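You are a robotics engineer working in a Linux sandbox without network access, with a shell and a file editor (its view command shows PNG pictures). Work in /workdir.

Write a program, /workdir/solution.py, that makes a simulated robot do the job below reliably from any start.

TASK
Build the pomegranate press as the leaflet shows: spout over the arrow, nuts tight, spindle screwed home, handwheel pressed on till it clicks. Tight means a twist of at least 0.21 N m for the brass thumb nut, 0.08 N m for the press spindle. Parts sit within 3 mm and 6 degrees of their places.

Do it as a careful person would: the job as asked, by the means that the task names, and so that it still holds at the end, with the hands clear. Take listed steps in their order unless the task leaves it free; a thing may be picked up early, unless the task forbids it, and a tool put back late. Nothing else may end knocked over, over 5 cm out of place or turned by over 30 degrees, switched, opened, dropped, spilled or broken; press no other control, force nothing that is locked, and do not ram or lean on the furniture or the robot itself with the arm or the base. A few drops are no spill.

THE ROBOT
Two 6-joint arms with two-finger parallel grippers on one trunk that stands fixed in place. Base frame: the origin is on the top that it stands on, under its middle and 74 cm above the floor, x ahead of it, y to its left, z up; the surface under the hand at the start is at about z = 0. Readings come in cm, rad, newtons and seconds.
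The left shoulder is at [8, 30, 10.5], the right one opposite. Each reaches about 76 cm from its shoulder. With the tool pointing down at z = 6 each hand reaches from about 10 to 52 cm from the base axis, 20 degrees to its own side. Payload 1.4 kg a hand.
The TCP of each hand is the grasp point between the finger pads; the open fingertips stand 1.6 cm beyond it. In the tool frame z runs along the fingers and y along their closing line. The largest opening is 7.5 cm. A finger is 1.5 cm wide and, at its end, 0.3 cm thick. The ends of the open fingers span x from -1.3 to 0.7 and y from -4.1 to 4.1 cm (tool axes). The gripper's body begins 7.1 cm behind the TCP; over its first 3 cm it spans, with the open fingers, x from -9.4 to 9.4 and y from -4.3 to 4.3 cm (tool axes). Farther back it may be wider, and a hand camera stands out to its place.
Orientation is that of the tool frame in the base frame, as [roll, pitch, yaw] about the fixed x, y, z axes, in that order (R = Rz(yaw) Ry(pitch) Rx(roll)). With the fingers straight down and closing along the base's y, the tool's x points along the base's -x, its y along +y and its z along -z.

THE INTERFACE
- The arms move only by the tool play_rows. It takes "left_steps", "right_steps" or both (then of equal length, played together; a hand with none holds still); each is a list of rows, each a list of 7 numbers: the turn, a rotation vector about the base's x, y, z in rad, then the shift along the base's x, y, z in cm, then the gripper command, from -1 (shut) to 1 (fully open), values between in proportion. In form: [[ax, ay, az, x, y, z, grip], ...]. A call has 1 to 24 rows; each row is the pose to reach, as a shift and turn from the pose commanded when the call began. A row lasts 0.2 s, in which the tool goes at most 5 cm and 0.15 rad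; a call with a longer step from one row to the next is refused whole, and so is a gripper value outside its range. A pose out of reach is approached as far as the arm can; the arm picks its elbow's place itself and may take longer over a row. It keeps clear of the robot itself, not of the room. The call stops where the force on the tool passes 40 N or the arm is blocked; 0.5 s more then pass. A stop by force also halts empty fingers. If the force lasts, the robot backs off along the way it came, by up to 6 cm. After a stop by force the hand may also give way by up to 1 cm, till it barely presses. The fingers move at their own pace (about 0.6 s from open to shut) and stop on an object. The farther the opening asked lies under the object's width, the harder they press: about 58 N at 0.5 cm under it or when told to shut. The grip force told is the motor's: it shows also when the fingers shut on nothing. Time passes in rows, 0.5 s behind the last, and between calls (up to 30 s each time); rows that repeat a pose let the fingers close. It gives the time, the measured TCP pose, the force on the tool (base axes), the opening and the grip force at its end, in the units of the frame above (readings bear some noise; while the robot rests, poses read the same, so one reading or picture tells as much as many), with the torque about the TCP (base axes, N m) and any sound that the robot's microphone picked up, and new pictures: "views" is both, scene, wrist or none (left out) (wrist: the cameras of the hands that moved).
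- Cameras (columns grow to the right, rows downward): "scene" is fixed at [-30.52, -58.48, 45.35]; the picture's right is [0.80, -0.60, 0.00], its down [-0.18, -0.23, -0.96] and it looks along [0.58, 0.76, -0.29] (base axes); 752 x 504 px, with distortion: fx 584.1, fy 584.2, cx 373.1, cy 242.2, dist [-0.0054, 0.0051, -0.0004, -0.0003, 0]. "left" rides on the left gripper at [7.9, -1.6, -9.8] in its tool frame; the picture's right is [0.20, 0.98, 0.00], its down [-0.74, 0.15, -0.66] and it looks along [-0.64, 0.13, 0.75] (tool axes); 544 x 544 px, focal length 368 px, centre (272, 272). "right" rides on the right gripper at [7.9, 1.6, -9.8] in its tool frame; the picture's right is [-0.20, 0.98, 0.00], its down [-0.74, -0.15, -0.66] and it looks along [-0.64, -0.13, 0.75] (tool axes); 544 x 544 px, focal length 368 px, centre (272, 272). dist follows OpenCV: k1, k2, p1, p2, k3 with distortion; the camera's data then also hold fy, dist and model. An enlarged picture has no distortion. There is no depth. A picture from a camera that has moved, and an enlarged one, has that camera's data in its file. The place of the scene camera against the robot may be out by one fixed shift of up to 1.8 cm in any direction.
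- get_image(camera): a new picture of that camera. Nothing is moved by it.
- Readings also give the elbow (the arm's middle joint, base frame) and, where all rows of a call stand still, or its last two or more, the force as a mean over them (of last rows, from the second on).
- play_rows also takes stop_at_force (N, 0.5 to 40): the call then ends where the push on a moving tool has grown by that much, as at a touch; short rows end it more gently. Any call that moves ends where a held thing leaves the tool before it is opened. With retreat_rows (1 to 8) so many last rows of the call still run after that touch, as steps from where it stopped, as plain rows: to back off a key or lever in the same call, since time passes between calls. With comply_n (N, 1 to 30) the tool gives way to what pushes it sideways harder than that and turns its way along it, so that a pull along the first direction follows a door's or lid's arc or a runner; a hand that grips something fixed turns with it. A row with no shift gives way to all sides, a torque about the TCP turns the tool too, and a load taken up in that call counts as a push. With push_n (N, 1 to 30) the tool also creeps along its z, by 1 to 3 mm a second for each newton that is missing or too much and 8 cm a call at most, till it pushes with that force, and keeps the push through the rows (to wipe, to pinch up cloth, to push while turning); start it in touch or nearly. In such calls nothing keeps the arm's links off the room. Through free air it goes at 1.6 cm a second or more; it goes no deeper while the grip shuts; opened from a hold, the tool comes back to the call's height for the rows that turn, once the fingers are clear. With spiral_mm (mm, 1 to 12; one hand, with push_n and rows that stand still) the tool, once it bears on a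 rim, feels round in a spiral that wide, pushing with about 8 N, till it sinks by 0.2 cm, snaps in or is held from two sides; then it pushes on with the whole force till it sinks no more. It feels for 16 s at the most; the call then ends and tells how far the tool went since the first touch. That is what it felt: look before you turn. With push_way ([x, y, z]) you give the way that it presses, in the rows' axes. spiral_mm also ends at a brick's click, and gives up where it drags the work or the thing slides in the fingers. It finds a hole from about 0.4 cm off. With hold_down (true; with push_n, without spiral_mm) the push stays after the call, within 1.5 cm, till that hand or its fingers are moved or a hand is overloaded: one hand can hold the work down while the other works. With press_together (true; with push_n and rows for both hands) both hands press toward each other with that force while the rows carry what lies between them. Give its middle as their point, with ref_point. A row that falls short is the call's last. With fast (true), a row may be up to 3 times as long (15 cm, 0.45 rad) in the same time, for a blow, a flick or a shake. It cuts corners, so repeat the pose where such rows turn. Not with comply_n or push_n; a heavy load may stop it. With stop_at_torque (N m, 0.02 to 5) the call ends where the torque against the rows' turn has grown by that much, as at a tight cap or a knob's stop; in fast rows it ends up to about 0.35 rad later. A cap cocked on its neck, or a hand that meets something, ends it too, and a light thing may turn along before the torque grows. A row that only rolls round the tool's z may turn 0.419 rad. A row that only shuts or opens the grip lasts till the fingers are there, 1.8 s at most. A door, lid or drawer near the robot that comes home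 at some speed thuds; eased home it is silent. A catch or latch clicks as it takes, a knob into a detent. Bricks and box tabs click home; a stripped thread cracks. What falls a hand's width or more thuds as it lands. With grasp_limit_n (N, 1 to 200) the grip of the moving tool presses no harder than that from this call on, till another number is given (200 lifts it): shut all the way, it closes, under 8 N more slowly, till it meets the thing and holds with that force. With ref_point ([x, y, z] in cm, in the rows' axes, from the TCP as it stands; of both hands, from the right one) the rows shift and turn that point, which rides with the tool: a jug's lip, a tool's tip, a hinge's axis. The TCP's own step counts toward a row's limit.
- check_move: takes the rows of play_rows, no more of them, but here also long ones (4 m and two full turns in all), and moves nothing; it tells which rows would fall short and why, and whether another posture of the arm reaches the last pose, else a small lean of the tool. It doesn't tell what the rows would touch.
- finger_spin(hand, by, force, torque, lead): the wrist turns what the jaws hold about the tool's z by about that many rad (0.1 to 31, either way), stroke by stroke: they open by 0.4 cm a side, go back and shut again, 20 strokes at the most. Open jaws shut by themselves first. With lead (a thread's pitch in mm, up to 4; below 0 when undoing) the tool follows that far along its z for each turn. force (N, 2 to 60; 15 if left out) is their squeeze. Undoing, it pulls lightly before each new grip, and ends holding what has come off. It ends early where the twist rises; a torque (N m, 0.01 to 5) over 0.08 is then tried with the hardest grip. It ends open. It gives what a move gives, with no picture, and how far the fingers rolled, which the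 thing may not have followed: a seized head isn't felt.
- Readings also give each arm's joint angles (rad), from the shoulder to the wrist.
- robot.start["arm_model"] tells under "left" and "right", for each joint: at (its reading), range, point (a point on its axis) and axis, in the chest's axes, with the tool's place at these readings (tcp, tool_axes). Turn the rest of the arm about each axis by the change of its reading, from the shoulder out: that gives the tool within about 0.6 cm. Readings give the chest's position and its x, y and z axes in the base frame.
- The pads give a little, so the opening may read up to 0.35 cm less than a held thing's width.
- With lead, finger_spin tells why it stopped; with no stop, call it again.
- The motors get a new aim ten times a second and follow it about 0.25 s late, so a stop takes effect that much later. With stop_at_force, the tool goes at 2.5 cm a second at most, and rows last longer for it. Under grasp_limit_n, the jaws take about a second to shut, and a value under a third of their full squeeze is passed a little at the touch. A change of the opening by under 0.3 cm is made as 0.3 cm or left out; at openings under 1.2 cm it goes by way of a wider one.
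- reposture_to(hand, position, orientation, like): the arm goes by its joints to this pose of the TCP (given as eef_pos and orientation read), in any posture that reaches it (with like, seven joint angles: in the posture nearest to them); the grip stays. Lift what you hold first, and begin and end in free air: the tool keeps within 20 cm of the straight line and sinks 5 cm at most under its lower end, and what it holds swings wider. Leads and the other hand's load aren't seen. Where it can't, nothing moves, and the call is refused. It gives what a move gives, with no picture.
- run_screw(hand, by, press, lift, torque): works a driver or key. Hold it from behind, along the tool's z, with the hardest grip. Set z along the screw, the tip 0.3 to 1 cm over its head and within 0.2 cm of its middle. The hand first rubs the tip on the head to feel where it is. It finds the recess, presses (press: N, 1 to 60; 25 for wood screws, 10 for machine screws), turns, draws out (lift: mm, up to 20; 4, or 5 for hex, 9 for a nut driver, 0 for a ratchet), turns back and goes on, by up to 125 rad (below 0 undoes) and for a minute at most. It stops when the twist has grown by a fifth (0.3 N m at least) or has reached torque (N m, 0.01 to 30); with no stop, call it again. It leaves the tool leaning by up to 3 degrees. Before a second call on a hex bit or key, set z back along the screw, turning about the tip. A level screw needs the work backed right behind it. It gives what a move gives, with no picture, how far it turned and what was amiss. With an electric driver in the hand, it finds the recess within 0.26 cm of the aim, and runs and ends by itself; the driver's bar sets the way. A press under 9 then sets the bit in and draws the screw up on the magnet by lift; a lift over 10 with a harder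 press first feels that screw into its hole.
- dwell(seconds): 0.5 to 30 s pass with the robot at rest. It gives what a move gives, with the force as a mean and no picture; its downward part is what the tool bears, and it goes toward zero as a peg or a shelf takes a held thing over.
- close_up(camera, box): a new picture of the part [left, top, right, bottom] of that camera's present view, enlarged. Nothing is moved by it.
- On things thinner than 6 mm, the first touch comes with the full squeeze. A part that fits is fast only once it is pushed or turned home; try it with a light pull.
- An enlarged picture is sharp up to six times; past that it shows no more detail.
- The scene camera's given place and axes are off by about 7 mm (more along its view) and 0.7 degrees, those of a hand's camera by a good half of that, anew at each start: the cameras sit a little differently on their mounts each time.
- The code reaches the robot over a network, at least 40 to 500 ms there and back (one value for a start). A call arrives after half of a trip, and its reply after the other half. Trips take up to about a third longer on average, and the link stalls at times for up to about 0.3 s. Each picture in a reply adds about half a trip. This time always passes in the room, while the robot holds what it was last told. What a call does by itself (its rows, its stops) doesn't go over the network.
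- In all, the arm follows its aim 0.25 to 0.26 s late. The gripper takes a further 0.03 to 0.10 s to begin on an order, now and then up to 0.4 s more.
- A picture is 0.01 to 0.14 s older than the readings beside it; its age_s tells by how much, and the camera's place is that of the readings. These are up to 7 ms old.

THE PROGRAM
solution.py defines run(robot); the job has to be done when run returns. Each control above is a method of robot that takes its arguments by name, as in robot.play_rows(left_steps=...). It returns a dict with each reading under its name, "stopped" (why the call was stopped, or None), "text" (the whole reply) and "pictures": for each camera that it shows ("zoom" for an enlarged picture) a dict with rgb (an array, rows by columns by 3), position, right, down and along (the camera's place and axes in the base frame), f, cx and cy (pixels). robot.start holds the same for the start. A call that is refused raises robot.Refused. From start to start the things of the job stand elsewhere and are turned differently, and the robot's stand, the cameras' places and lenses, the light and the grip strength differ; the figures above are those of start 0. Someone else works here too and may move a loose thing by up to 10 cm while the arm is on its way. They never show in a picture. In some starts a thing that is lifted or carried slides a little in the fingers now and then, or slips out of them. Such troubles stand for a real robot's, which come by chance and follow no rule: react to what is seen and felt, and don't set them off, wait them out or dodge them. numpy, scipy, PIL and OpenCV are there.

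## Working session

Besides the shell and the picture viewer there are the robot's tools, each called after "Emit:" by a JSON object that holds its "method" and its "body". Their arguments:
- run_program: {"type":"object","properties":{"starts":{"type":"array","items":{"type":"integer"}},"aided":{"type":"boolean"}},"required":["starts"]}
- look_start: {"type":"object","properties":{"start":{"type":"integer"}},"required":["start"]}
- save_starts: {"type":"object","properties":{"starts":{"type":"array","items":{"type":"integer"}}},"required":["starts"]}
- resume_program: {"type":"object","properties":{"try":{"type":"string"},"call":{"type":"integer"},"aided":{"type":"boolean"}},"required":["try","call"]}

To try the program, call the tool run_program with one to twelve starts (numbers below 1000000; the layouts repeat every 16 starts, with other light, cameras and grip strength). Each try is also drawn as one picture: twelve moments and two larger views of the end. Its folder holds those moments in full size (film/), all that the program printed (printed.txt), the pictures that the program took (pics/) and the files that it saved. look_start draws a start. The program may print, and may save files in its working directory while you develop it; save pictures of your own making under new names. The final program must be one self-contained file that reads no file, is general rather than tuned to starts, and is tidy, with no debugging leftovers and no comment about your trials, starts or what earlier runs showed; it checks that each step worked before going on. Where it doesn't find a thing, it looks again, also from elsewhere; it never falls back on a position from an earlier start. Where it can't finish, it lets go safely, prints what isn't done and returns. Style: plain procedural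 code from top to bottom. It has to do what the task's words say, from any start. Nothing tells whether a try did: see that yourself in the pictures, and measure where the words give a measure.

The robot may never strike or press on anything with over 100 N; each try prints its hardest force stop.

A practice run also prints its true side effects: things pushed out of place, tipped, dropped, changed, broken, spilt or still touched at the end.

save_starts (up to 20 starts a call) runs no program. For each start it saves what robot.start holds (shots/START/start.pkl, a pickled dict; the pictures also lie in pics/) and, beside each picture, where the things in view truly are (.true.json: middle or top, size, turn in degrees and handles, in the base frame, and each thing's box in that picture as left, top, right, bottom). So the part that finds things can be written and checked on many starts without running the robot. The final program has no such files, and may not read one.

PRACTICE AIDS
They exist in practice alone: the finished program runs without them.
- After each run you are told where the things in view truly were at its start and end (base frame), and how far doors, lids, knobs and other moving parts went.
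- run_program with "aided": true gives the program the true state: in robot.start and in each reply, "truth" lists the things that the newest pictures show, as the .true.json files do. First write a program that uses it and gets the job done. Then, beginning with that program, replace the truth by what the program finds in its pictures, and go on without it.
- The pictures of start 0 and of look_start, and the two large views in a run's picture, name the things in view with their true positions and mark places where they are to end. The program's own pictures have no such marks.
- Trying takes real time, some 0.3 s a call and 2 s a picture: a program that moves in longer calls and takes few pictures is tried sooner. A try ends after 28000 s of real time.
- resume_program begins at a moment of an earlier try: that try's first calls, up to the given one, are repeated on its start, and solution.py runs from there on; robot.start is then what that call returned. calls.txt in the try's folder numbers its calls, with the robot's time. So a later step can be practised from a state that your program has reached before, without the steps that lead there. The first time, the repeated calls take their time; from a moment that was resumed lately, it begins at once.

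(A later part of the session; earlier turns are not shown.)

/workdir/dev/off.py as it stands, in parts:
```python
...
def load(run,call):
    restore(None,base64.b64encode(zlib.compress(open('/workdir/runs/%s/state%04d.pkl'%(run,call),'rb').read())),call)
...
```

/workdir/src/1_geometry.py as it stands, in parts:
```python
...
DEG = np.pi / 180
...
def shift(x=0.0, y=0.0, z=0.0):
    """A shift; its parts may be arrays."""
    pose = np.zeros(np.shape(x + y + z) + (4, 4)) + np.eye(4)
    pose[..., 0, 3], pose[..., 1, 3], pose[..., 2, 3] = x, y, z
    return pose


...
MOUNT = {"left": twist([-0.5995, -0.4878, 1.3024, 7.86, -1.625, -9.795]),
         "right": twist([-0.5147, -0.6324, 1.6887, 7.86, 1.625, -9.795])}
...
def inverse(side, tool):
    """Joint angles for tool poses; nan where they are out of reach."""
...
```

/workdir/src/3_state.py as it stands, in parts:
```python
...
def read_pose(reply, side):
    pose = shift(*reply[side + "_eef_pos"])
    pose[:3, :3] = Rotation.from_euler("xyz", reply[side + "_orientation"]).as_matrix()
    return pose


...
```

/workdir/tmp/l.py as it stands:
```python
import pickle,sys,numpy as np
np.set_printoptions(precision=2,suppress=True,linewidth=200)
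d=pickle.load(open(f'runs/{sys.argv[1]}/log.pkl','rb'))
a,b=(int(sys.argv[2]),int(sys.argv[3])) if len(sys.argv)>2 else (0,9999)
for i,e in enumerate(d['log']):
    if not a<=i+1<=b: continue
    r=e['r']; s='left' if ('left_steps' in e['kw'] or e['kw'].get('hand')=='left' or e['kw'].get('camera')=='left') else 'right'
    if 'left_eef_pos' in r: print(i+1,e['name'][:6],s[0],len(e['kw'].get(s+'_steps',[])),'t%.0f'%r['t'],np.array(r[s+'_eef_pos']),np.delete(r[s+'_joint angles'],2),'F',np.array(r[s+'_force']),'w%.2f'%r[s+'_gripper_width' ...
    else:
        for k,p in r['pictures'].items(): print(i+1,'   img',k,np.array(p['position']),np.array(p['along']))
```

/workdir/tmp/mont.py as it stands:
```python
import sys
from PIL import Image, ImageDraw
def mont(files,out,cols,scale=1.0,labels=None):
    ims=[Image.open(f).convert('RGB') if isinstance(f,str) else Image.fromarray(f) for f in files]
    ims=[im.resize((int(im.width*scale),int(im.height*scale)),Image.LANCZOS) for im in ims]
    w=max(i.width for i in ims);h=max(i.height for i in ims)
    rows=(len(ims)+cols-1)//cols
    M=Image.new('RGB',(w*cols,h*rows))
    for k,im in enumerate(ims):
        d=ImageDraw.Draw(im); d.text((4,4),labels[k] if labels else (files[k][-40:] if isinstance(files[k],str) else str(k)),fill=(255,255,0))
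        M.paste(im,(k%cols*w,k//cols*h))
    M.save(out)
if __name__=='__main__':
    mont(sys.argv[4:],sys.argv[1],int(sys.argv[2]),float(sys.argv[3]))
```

```bash
cd /workdir; grep -E "sink|feel|TRUTH|line up" runs/015_start34/notes.txt | head -24 | cut -c1-150; python tmp/l.py 015_start34 80 96 | cut -c1-130
```

```text
71: line up [-0.61  0.18  0.03] [-0.02 -0.16 -0.26]
73: line up [-0.28  0.04 -0.09] [ 0.06 -0.03 -0.1 ]
79: line up [0.16 0.19 0.16] [-0.08  0.14  0.02]
85: line up [-0.03 -0.15  0.04] [-0.04  0.03 -0.02]
86: sink 0.10 [ 0.05 -0.11 -0.17] [ 0.16 -0.06  0.16]
87: sink 0.10 [ 0.04 -0.17  0.05] [0.03 0.03 0.24]
89: feel 0.20 [ 0.75 -0.53  0.68] [0.04 0.18 0.3 ]
90: sink 0.60 [ 0.75 -0.53  0.56] [0.06 0.15 0.28]
97: line up [-0.05  0.12 -0.16] [-0.04 -0.03 -0.03]
98: sink 0.10 [ 0.22 -0.25 -0.06] [0.05 0.03 0.15]
99: sink 0.10 [ 0.22 -0.25 -0.06] [0.05 0.04 0.24]
101: feel 0.30 [ 0.43 -1.02  0.67] [0.08 0.15 0.28]
102: sink 0.60 [ 0.44 -0.96  0.44] [0.19 0.08 0.24]
109: line up [-0.15  0.01 -0.06] [-0.03 -0.01  0.01]
110: sink 0.10 [-0.03 -0.14  0.04] [-0.01  0.01  0.17]
111: sink 0.10 [-0.03 -0.14  0.04] [ 0.   -0.    0.26]
113: feel 0.45 [ 0.63 -0.54  0.26] [0.01 0.2  0.27]
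114: sink 0.60 [ 0.68 -0.56 -0.03] [0.16 0.05 0.28]
119: line up [-0.14 -0.04 -0.03] [-0.01 -0.06  0.02]
121: line up [-0.13 -0.05 -0.06] [-0.01 -0.03  0.01]
128: line up [ 0.09 -0.41 -0.25] [ 0.04 -0.05  0.  ]
131: line up [0.1  0.12 0.01] [ 0.06  0.02 -0.02]
135: line up [0.01 0.2  0.06] [ 0.03 -0.09  0.03]
137: line up [ 0.03 -0.18  0.14] [ 0.08 -0.03 -0.  ]
80 play_r l 1 t198 [23.94 10.37  7.11] [ 0.96  0.13  1.91  1.14  1.58 -0.86] F [ 2.8 -2.5 -2.4] w0.32  
81 play_r l 1 t199 [23.91 10.51  7.08] [ 0.96  0.13  1.91  1.14  1.58 -0.86] F [ 2.  -3.6 -1.2] w0.32  
82 play_r l 1 t200 [23.89 10.55  7.12] [ 0.96  0.13  1.91  1.14  1.58 -0.86] F [-3.1  4.2 -4.2] w0.32  
83 play_r l 1 t201 [23.94 10.34  7.21] [ 0.96  0.13  1.9   1.14  1.58 -0.86] F [ 2.  -1.7 -2.4] w0.32  
84 play_r l 1 t202 [24.11 10.4   7.16] [ 0.96  0.13  1.9   1.13  1.58 -0.86] F [ 1.  -2.   0.1] w0.32  
85    img left [24.63 18.23 17.09] [-0.04 -0.63 -0.78]
86 play_r l 7 t205 [23.97 10.29  6.31] [ 0.96  0.14  1.93  1.1   1.58 -0.86] F [0.5 0.8 0.6] w0.32  
87 play_r l 3 t206 [24.05 10.4   6.29] [ 0.96  0.14  1.93  1.1   1.58 -0.86] F [ 0.1 -0.8  3. ] w0.32  
88 play_r l 24 t212 [24.15 10.31  6.28] [ 0.96  0.14  1.93  1.1   1.58 -0.85] F [ 0.6 -2.4  1.7] w0.32  
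89 play_r l 20 t216 [24.16 10.33  6.25] [ 0.96  0.13  1.94  1.09  1.59 -0.85] F [-1.4 -1.2  1.6] w0.32  
90 play_r l 6 t218 [24.13 10.33  6.23] [ 0.96  0.13  1.94  1.09  1.59 -0.85] F [ 0.2 -2.1  4. ] w0.32  
91 play_r l 4 t220 [24.17 10.35  7.04] [ 0.96  0.13  1.91  1.12  1.59 -0.85] F [ 1.2 -1.  -3.9] w0.32  
92 play_r l 1 t221 [24.05 10.46  7.04] [ 0.96  0.13  1.91  1.13  1.58 -0.86] F [-3.9  4.8 -5.1] w0.32  
93 play_r l 1 t222 [23.95 10.33  7.2 ] [ 0.96  0.13  1.9   1.14  1.58 -0.86] F [-2.3  2.9 -3.2] w0.32  
94 play_r l 1 t223 [24.06 10.46  7.08] [ 0.96  0.13  1.91  1.13  1.58 -0.86] F [ 0.8 -0.9 -0.9] w0.32  
95 play_r l 1 t224 [23.91 10.47  7.11] [ 0.96  0.13  1.9   1.14  1.58 -0.86] F [-2.5  2.7 -3. ] w0.32  
96 play_r l 1 t225 [24.07 10.43  7.08] [ 0.96  0.13  1.9   1.14  1.58 -0.86] F [-4.4  3.5 -4. ] w0.32  
```

```bash
cd /workdir; python - <<'E'
import pickle
d=pickle.load(open('runs/015_start32/log.pkl','rb'))
for i,e in enumerate(d['log'][:66]):
    for t in e['r'].get('truth') or []:
        if t['name']=='juice pan' and e['name']=='get_image': print(i+1,t['centre'],t['yaw'])
E
ls runs/015_start34/v*; python tmp/mont.py tmp/m.jpg 2 0.85 runs/015_start34/v0011.jpg runs/015_start34/v0085.jpg runs/015_start32/v0037.jpg runs/015_start32/v0116.jpg
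```

```text
1 [11.7, 54.2, 1.1] -34.0
4 [11.7, 54.2, 1.1] -34.0
9 [11.7, 54.2, 1.1] -34.0
12 [11.7, 54.2, 1.1] -34.0
14 [11.7, 54.2, 1.1] -34.0
16 [11.7, 54.2, 1.1] -34.0
18 [11.7, 54.2, 1.1] -34.0
20 [11.7, 54.2, 1.1] -34.0
23 [11.7, 54.2, 1.1] -34.0
25 [11.7, 54.2, 1.1] -34.0
27 [11.7, 54.2, 1.1] -34.0
29 [11.7, 54.2, 1.1] -34.0
31 [11.7, 54.2, 1.1] -34.0
33 [11.7, 54.2, 1.1] -34.0
35 [11.7, 54.2, 1.1] -34.0
37 [11.7, 54.2, 1.1] -34.0
39 [11.7, 54.2, 1.1] -34.0
41 [11.7, 54.2, 1.1] -34.0
43 [11.7, 54.2, 1.1] -34.0
45 [11.7, 54.2, 1.1] -34.0
47 [11.7, 54.2, 1.1] -34.0
49 [11.7, 54.2, 1.1] -34.0
53 [14.3, 49.7, 1.1] -34.0
56 [14.3, 49.7, 1.1] -34.0
58 [14.3, 49.7, 1.1] -34.0
60 [14.3, 49.7, 1.1] -34.0
64 [14.3, 49.7, 1.1] -34.0
66 [14.3, 49.7, 1.1] -34.0
runs/015_start34/v0009.jpg
runs/015_start34/v0011.jpg
runs/015_start34/v0013.jpg
runs/015_start34/v0015.jpg
runs/015_start34/v0017.jpg
runs/015_start34/v0019.jpg
runs/015_start34/v0021.jpg
runs/015_start34/v0023.jpg
runs/015_start34/v0025.jpg
runs/015_start34/v0027.jpg
runs/015_start34/v0029.jpg
runs/015_start34/v0031.jpg
runs/015_start34/v0033.jpg
runs/015_start34/v0035.jpg
runs/015_start34/v0037.jpg
runs/015_start34/v0039.jpg
runs/015_start34/v0042.jpg
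runs/015_start34/v0045.jpg
runs/015_start34/v0047.jpg
runs/015_start34/v0049.jpg
runs/015_start34/v0052.jpg
runs/015_start34/v0056.jpg
runs/015_start34/v0058.jpg
runs/015_start34/v0061.jpg
runs/015_start34/v0064.jpg
runs/015_start34/v0068.jpg
runs/015_start34/v0071.jpg
runs/015_start34/v0073.jpg
runs/015_start34/v0079.jpg
runs/015_start34/v0085.jpg
runs/015_start34/v0097.jpg
runs/015_start34/v0109.jpg
runs/015_start34/v0119.jpg
runs/015_start34/v0121.jpg
runs/015_start34/v0125.jpg
runs/015_start34/v0128.jpg
runs/015_start34/v0131.jpg
runs/015_start34/v0135.jpg
runs/015_start34/v0137.jpg
runs/015_start34/v0142.jpg
runs/015_start34/v0146.jpg
runs/015_start34/v0149.jpg
runs/015_start34/v0151.jpg
runs/015_start34/v0154.jpg
runs/015_start34/v0157.jpg
runs/015_start34/v0161.jpg
runs/015_start34/v0163.jpg
runs/015_start34/v0169.jpg
runs/015_start34/v0175.jpg
runs/015_start34/v0179.jpg
runs/015_start34/v0191.jpg
runs/015_start34/v0195.jpg
runs/015_start34/v0200.jpg
runs/015_start34/v0202.jpg
runs/015_start34/v0211.jpg
runs/015_start34/v0221.jpg
runs/015_start34/v0227.jpg
```

View /workdir/tmp/m.jpg

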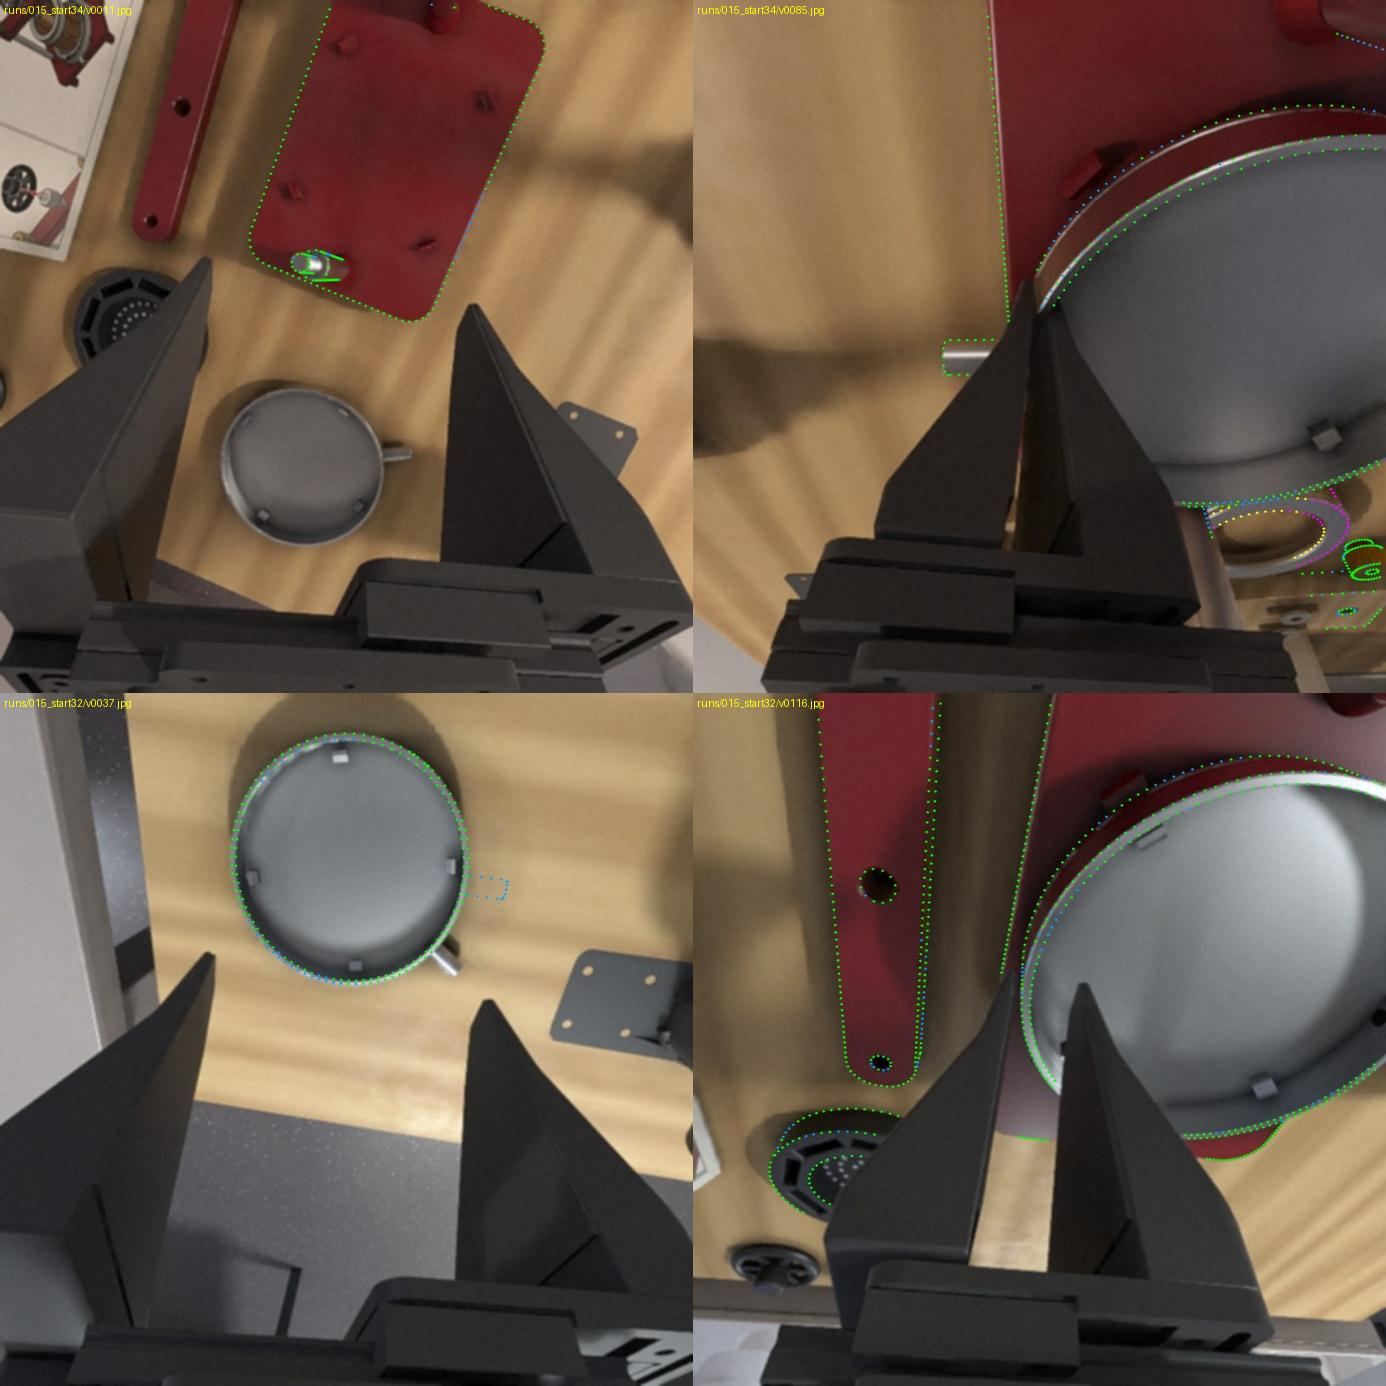

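```bash
cd /workdir; cat > tmp/fr.py <<'E'
exec(open('/workdir/dev/off.py').read())
def series(run,side):
    d=pickle.load(open(f'/workdir/runs/{run}/log.pkl','rb')); C=read_pose(d['start'],side); out=[]
    for i,e in enumerate(d['log']):
        if e['name']=='reposture_to' and e['kw']['hand']==side:
            C=shift(*e['kw']['position']); C[:3,:3]=Rotation.from_euler('xyz',e['kw']['orientation']).as_matrix(); rows=[C]
        elif side+'_steps' in e['kw']:
            rows=[]
            for a in e['kw'][side+'_steps']:
                T=C.copy(); T[:3,:3]=Rotation.from_rotvec(a[:3]).as_matrix()@T[:3,:3]; T[:3,3]+=a[3:6]; rows.append(T)
            C=rows[-1]
        else: continue
        out.append((i+1,inverse(side,C),inverse(side,read_pose(e['r'],side)),len(rows)))
    return out
if __name__=='__main__':
    S=series(sys.argv[1],'left')
    for a,b in zip(S,S[1:]):
        if int(sys.argv[2])<=b[0]<=int(sys.argv[3]): print(b[0],b[3],'dcmd',(b[1]-a[1])/DEG,'dq',(b[2]-a[2])/DEG,'lead',(b[1]-b[2])/DEG)
E
python tmp/fr.py 015_start32 79 113
```

```text
79 2 dcmd [ 0.27  0.13  0.32  0.36 -1.37 -0.09] dq [ 0.39  0.4   0.24  0.33 -0.4  -0.51] lead [ 0.24  0.17  0.23  1.23 -1.15 -0.28]
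80 1 dcmd [-0.3  -1.19  0.03  0.14 -0.38  1.23] dq [-0.08  0.03  0.17  0.04 -0.63  0.61] lead [ 0.02 -1.04  0.09  1.32 -0.91  0.34]
82 2 dcmd [ 0.02  0.1   1.32 -2.69  0.76 -0.55] dq [-0.08 -0.05  1.14 -1.89  0.11 -0.14] lead [ 0.12 -0.89  0.28  0.52 -0.25 -0.06]
83 1 dcmd [0.27 0.8  0.13 1.12 0.03 0.01] dq [0.14 0.03 0.01 0.76 0.06 0.03] lead [ 0.25 -0.11  0.39  0.88 -0.28 -0.08]
84 1 dcmd [-0.22  0.35  0.11 -1.28 -0.13 -0.17] dq [-0.16  0.15  0.27 -0.88 -0.   -0.1 ] lead [ 0.19  0.08  0.23  0.49 -0.41 -0.14]
85 1 dcmd [ 0.24 -0.66 -0.86  1.05 -0.11  0.56] dq [ 0.16 -0.18  0.14  0.39  0.    0.1 ] lead [ 0.27 -0.4  -0.76  1.15 -0.51  0.31]
86 1 dcmd [-0.22  0.66 -0.28 -0.31 -0.12 -0.16] dq [-0.03  0.13 -0.23  0.04  0.06 -0.03] lead [ 0.09  0.13 -0.81  0.79 -0.69  0.18]
88 1 dcmd [-0.05  0.09 -0.08 -0.62 -0.16  0.23] dq [-0.12  0.34 -0.18 -0.56 -0.12 -0.06] lead [ 0.15 -0.11 -0.71  0.73 -0.73  0.47]
89 1 dcmd [ 0.3  -1.15  0.67  1.    0.26  0.04] dq [ 0.15 -0.17  0.08  0.26  0.    0.09] lead [ 0.31 -1.09 -0.13  1.46 -0.47  0.41]
90 1 dcmd [-0.12 -0.07  0.1   0.11  0.22 -0.3 ] dq [-0.21  0.07 -0.08  0.13 -0.   -0.15] lead [ 0.4  -1.22  0.05  1.45 -0.25  0.26]
91 1 dcmd [ 0.22 -0.12  0.25  0.01  0.04  0.35] dq [ 0.22 -0.34  0.38  0.08 -0.06  0.17] lead [ 0.4  -1.   -0.07  1.38 -0.16  0.44]
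92 1 dcmd [-0.18  1.11 -1.05 -0.38  0.08 -0.42] dq [-0.09  0.03 -0.04 -0.11 -0.   -0.09] lead [ 0.31  0.07 -1.08  1.11 -0.07  0.11]
94 1 dcmd [-0.07  0.07 -0.14 -0.33  0.1   0.38] dq [ 0.1   0.12 -0.34 -0.12  0.23  0.5 ] lead [ 0.13  0.01 -0.87  0.9  -0.21 -0.01]
95 1 dcmd [-0.21 -0.19  0.96  0.8  -0.64 -1.17] dq [-0.2   0.04  0.03  0.45 -0.18 -0.89] lead [ 0.12 -0.22  0.06  1.25 -0.67 -0.29]
96 1 dcmd [ 0.44 -0.49  0.1  -0.83  0.36  1.03] dq [ 0.3  -0.09  0.09 -0.18  0.06  0.53] lead [ 0.26 -0.62  0.07  0.59 -0.37  0.21]
97 1 dcmd [-0.44  0.17  0.03 -0.08  0.03 -0.69] dq [-0.19  0.08 -0.08  0.   -0.06 -0.08] lead [ 0.01 -0.54  0.19  0.51 -0.28 -0.41]
99 1 dcmd [ 0.02 -0.39 -0.06 -0.02  0.31  0.22] dq [-0.02 -0.06  0.04  0.02  0.17 -0.02] lead [ 0.05 -0.87  0.09  0.47 -0.14 -0.17]
100 1 dcmd [ 0.06  0.61 -0.51 -0.05 -0.29  0.01] dq [-0.08 -0.04  0.14 -0.33 -0.   -0.03] lead [ 0.2  -0.22 -0.57  0.75 -0.43 -0.13]
101 1 dcmd [ 0.31  0.42 -0.57  0.82 -0.28  0.17] dq [ 0.23  0.08 -0.07  0.11 -0.11  0.01] lead [ 0.28  0.12 -1.07  1.46 -0.6   0.03]
102 1 dcmd [-0.37  0.03 -0.11  0.13  0.34  0.14] dq [-0.09  0.14 -0.51  0.48  0.23  0.02] lead [ 0.    0.01 -0.68  1.11 -0.49  0.15]
103 1 dcmd [-0.04 -0.75  1.13 -0.83 -0.57  0.02] dq [ 0.02 -0.12  0.19 -0.36 -0.29  0.08] lead [-0.06 -0.62  0.26  0.64 -0.77  0.09]
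105 1 dcmd [-0.07 -0.24  0.13  0.02  0.49  0.05] dq [-0.2   0.11 -0.05  0.12  0.11 -0.09] lead [ 0.07 -0.97  0.44  0.55 -0.39  0.22]
106 1 dcmd [ 0.34 -0.05  0.17 -0.07 -0.06  0.03] dq [ 0.21 -0.11  0.47 -0.18 -0.06  0.04] lead [ 0.19 -0.9   0.14  0.65 -0.4   0.22]
107 1 dcmd [-0.25  0.42 -1.07  0.44  0.22  0.  ] dq [-0.19  0.15 -0.19  0.26  0.06 -0.02] lead [ 0.14 -0.62 -0.74  0.83 -0.24  0.24]
108 1 dcmd [ 0.27 -0.45 -0.05 -0.48 -0.07  0.02] dq [ 0.32 -0.12 -0.06 -0.23  0.06  0.04] lead [ 0.09 -0.95 -0.74  0.57 -0.37  0.22]
109 1 dcmd [-0.38  0.18 -0.01  0.25 -0.35 -0.07] dq [-0.26  0.01 -0.02  0.01 -0.11  0.02] lead [-0.03 -0.79 -0.73  0.82 -0.61  0.12]
111 7 dcmd [ 0.01  1.31  2.74 -2.55  0.27 -0.09] dq [-0.12  0.43  1.8  -2.12  0.   -0.01] lead [ 0.1   0.09  0.21  0.39 -0.34  0.04]
112 1 dcmd [ 0.21  0.06  0.17 -0.23  0.2  -0.03] dq [ 0.18  0.09  0.06 -0.15  0.12  0.06] lead [ 0.13  0.06  0.31  0.32 -0.25 -0.06]
113 1 dcmd [-0.06 -0.07 -0.21  0.23 -0.25 -0.33] dq [-0.05  0.02  0.1   0.06 -0.   -0.34] lead [ 0.12 -0.04  0.01  0.49 -0.51 -0.05]
```

```bash
cd /workdir; cat > tmp/fr2.py <<'E'
exec(open('/workdir/dev/off.py').read())
np.set_printoptions(precision=3)
d=pickle.load(open('/workdir/runs/015_start32/log.pkl','rb')); L=d['log']
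o=d['start']['pictures']['left']['position']-(read_pose(d['start'],'left')@MOUNT['left'])[:3,3]
prev=None
for i in range(93,111):
    r=L[i]['r']
    if 'left_eef_pos' in r:
        q=inverse('left',read_pose(r,'left')); qj=np.delete(r['left_joint angles'],2)
        print(i+1,'%.1f'%r['t'],'q',(q-q0)/DEG if prev else '', 'joints',(qj-q0)/DEG if prev else '', r['right_eef_pos'])
        if not prev: q0=q; prev=1
    else:
        p=r['pictures']['left']; T=shift(*(p['position']-o)); T[:3,:3]=Rotation.from_matrix(np.transpose([p[k] for k in('right','down','along')])).as_matrix()
        print(i+1,'  img ',(inverse('left',T@inv(MOUNT['left']))-q0)/DEG)
E
python tmp/fr2.py
```

```text
94 207.2 q  joints  [24.48, -40.43, 34.49]
95 208.1 q [-0.204  0.039  0.026  0.448 -0.178 -0.888] joints [-0.19   0.02   0.057  0.437 -0.163 -0.965] [24.49, -40.43, 34.49]
96 209.0 q [ 0.096 -0.047  0.117  0.272 -0.119 -0.36 ] joints [ 0.039  0.02   0.057  0.266 -0.105 -0.392] [24.48, -40.44, 34.49]
97 209.9 q [-0.097  0.035  0.032  0.275 -0.177 -0.438] joints [-0.076  0.02   0.172  0.266 -0.163 -0.449] [24.48, -40.43, 34.48]
98   img  [-0.109  0.115 -0.067  0.416 -0.141 -0.508]
99 211.2 q [-0.12  -0.026  0.073  0.295 -0.005 -0.462] joints [-0.19   0.02   0.172  0.266  0.009 -0.392] [24.48, -40.43, 34.48]
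100 212.1 q [-0.204 -0.065  0.213 -0.036 -0.007 -0.49 ] joints [-0.247  0.02   0.057 -0.021 -0.105 -0.564] [24.48, -40.43, 34.48]
101 212.9 q [ 0.028  0.012  0.143  0.073 -0.12  -0.485] joints [ 0.039  0.02   0.057  0.036 -0.105 -0.449] [24.48, -40.43, 34.48]
102 213.8 q [-0.063  0.152 -0.363  0.552  0.11  -0.464] joints [-0.076  0.134 -0.344  0.552  0.124 -0.449] [24.49, -40.42, 34.48]
103 214.7 q [-0.042  0.034 -0.172  0.194 -0.177 -0.384] joints [-0.076  0.134 -0.229  0.266 -0.163 -0.392] [24.48, -40.43, 34.48]
104   img  [-0.098  0.21  -0.383  0.444 -0.17  -0.456]
105 216.0 q [-0.244  0.139 -0.224  0.312 -0.063 -0.471] joints [-0.247  0.134 -0.229  0.38  -0.105 -0.449] [24.48, -40.43, 34.48]
106 216.8 q [-0.036  0.025  0.242  0.132 -0.119 -0.434] joints [ 0.039  0.02   0.172  0.151 -0.105 -0.392] [24.48, -40.43, 34.48]
107 217.7 q [-0.23   0.175  0.057  0.396 -0.061 -0.455] joints [-0.247  0.134  0.172  0.38  -0.105 -0.449] [24.48, -40.43, 34.48]
108 218.6 q [ 0.094  0.057  0.     0.169 -0.005 -0.42 ] joints [ 0.039  0.02   0.057  0.151  0.009 -0.392] [24.48, -40.43, 34.48]
109 219.5 q [-0.168  0.07  -0.017  0.175 -0.119 -0.395] joints [-0.19   0.02   0.057  0.151 -0.105 -0.392] [24.48, -40.43, 34.48]
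110   img  [-0.123  0.171 -0.113  0.293 -0.116 -0.389]
111 222.0 q [-0.289  0.504  1.785 -1.947 -0.119 -0.401] joints [-0.247  0.65   1.662 -1.854 -0.105 -0.392] [24.48, -40.43, 34.48]
```

```bash
cd /workdir; python - <<'E'
import pickle
d=pickle.load(open('runs/015_start34/log.pkl','rb'))
for i in (84,85,86,88,89,96,100,101):
    e=d['log'][i]
    print(i+1,e['name'],[{k:v for k,v in t.items() if k not in('name','box')} for t in e['r'].get('truth') or [] if t['name']=='juice pan'])
print([t['name'] for t in d['log'][84]['r']['truth']])
E
```

```text
85 get_image [{'centre': [28.7, 8.0, 6.0], 'size': [14.0, 16.4, 2.2], 'yaw': -90.0, 'tilt': 1, 'foot_top_z': [4.7, 7.2]}]
86 play_rows [{'centre': [28.8, 8.0, 5.2], 'size': [14.0, 16.4, 2.2], 'yaw': -90.0, 'tilt': 1, 'foot_top_z': [3.9, 6.5]}]
87 play_rows [{'centre': [28.8, 8.0, 5.2], 'size': [14.0, 16.4, 2.2], 'yaw': -90.0, 'tilt': 1, 'foot_top_z': [3.9, 6.5]}]
89 play_rows [{'centre': [28.9, 8.0, 5.2], 'size': [14.0, 16.4, 2.2], 'yaw': -89.0, 'tilt': 1, 'foot_top_z': [3.9, 6.6]}]
90 play_rows [{'centre': [28.9, 8.0, 5.2], 'size': [14.0, 16.4, 2.2], 'yaw': -89.0, 'tilt': 1, 'foot_top_z': [3.9, 6.5]}]
97 get_image [{'centre': [28.7, 8.0, 6.0], 'size': [14.0, 16.4, 2.2], 'yaw': -90.0, 'tilt': 1, 'foot_top_z': [4.7, 7.2]}]
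101 play_rows [{'centre': [28.9, 8.0, 5.2], 'size': [14.0, 16.4, 2.2], 'yaw': -89.0, 'tilt': 1, 'foot_top_z': [3.9, 6.5]}]
102 play_rows [{'centre': [28.9, 8.0, 5.2], 'size': [14.0, 16.4, 2.2], 'yaw': -89.0, 'tilt': 1, 'foot_top_z': [3.9, 6.5]}]
['juice pan', 'basket floor', 'oak stave', 'oak stave', 'oak stave', 'oak stave', 'oak stave', 'oak stave', 'oak stave', 'oak stave', 'basket hoop', 'pressing plunger', 'crossbar', 'washer', 'washer', 'brass thumb nut']
```

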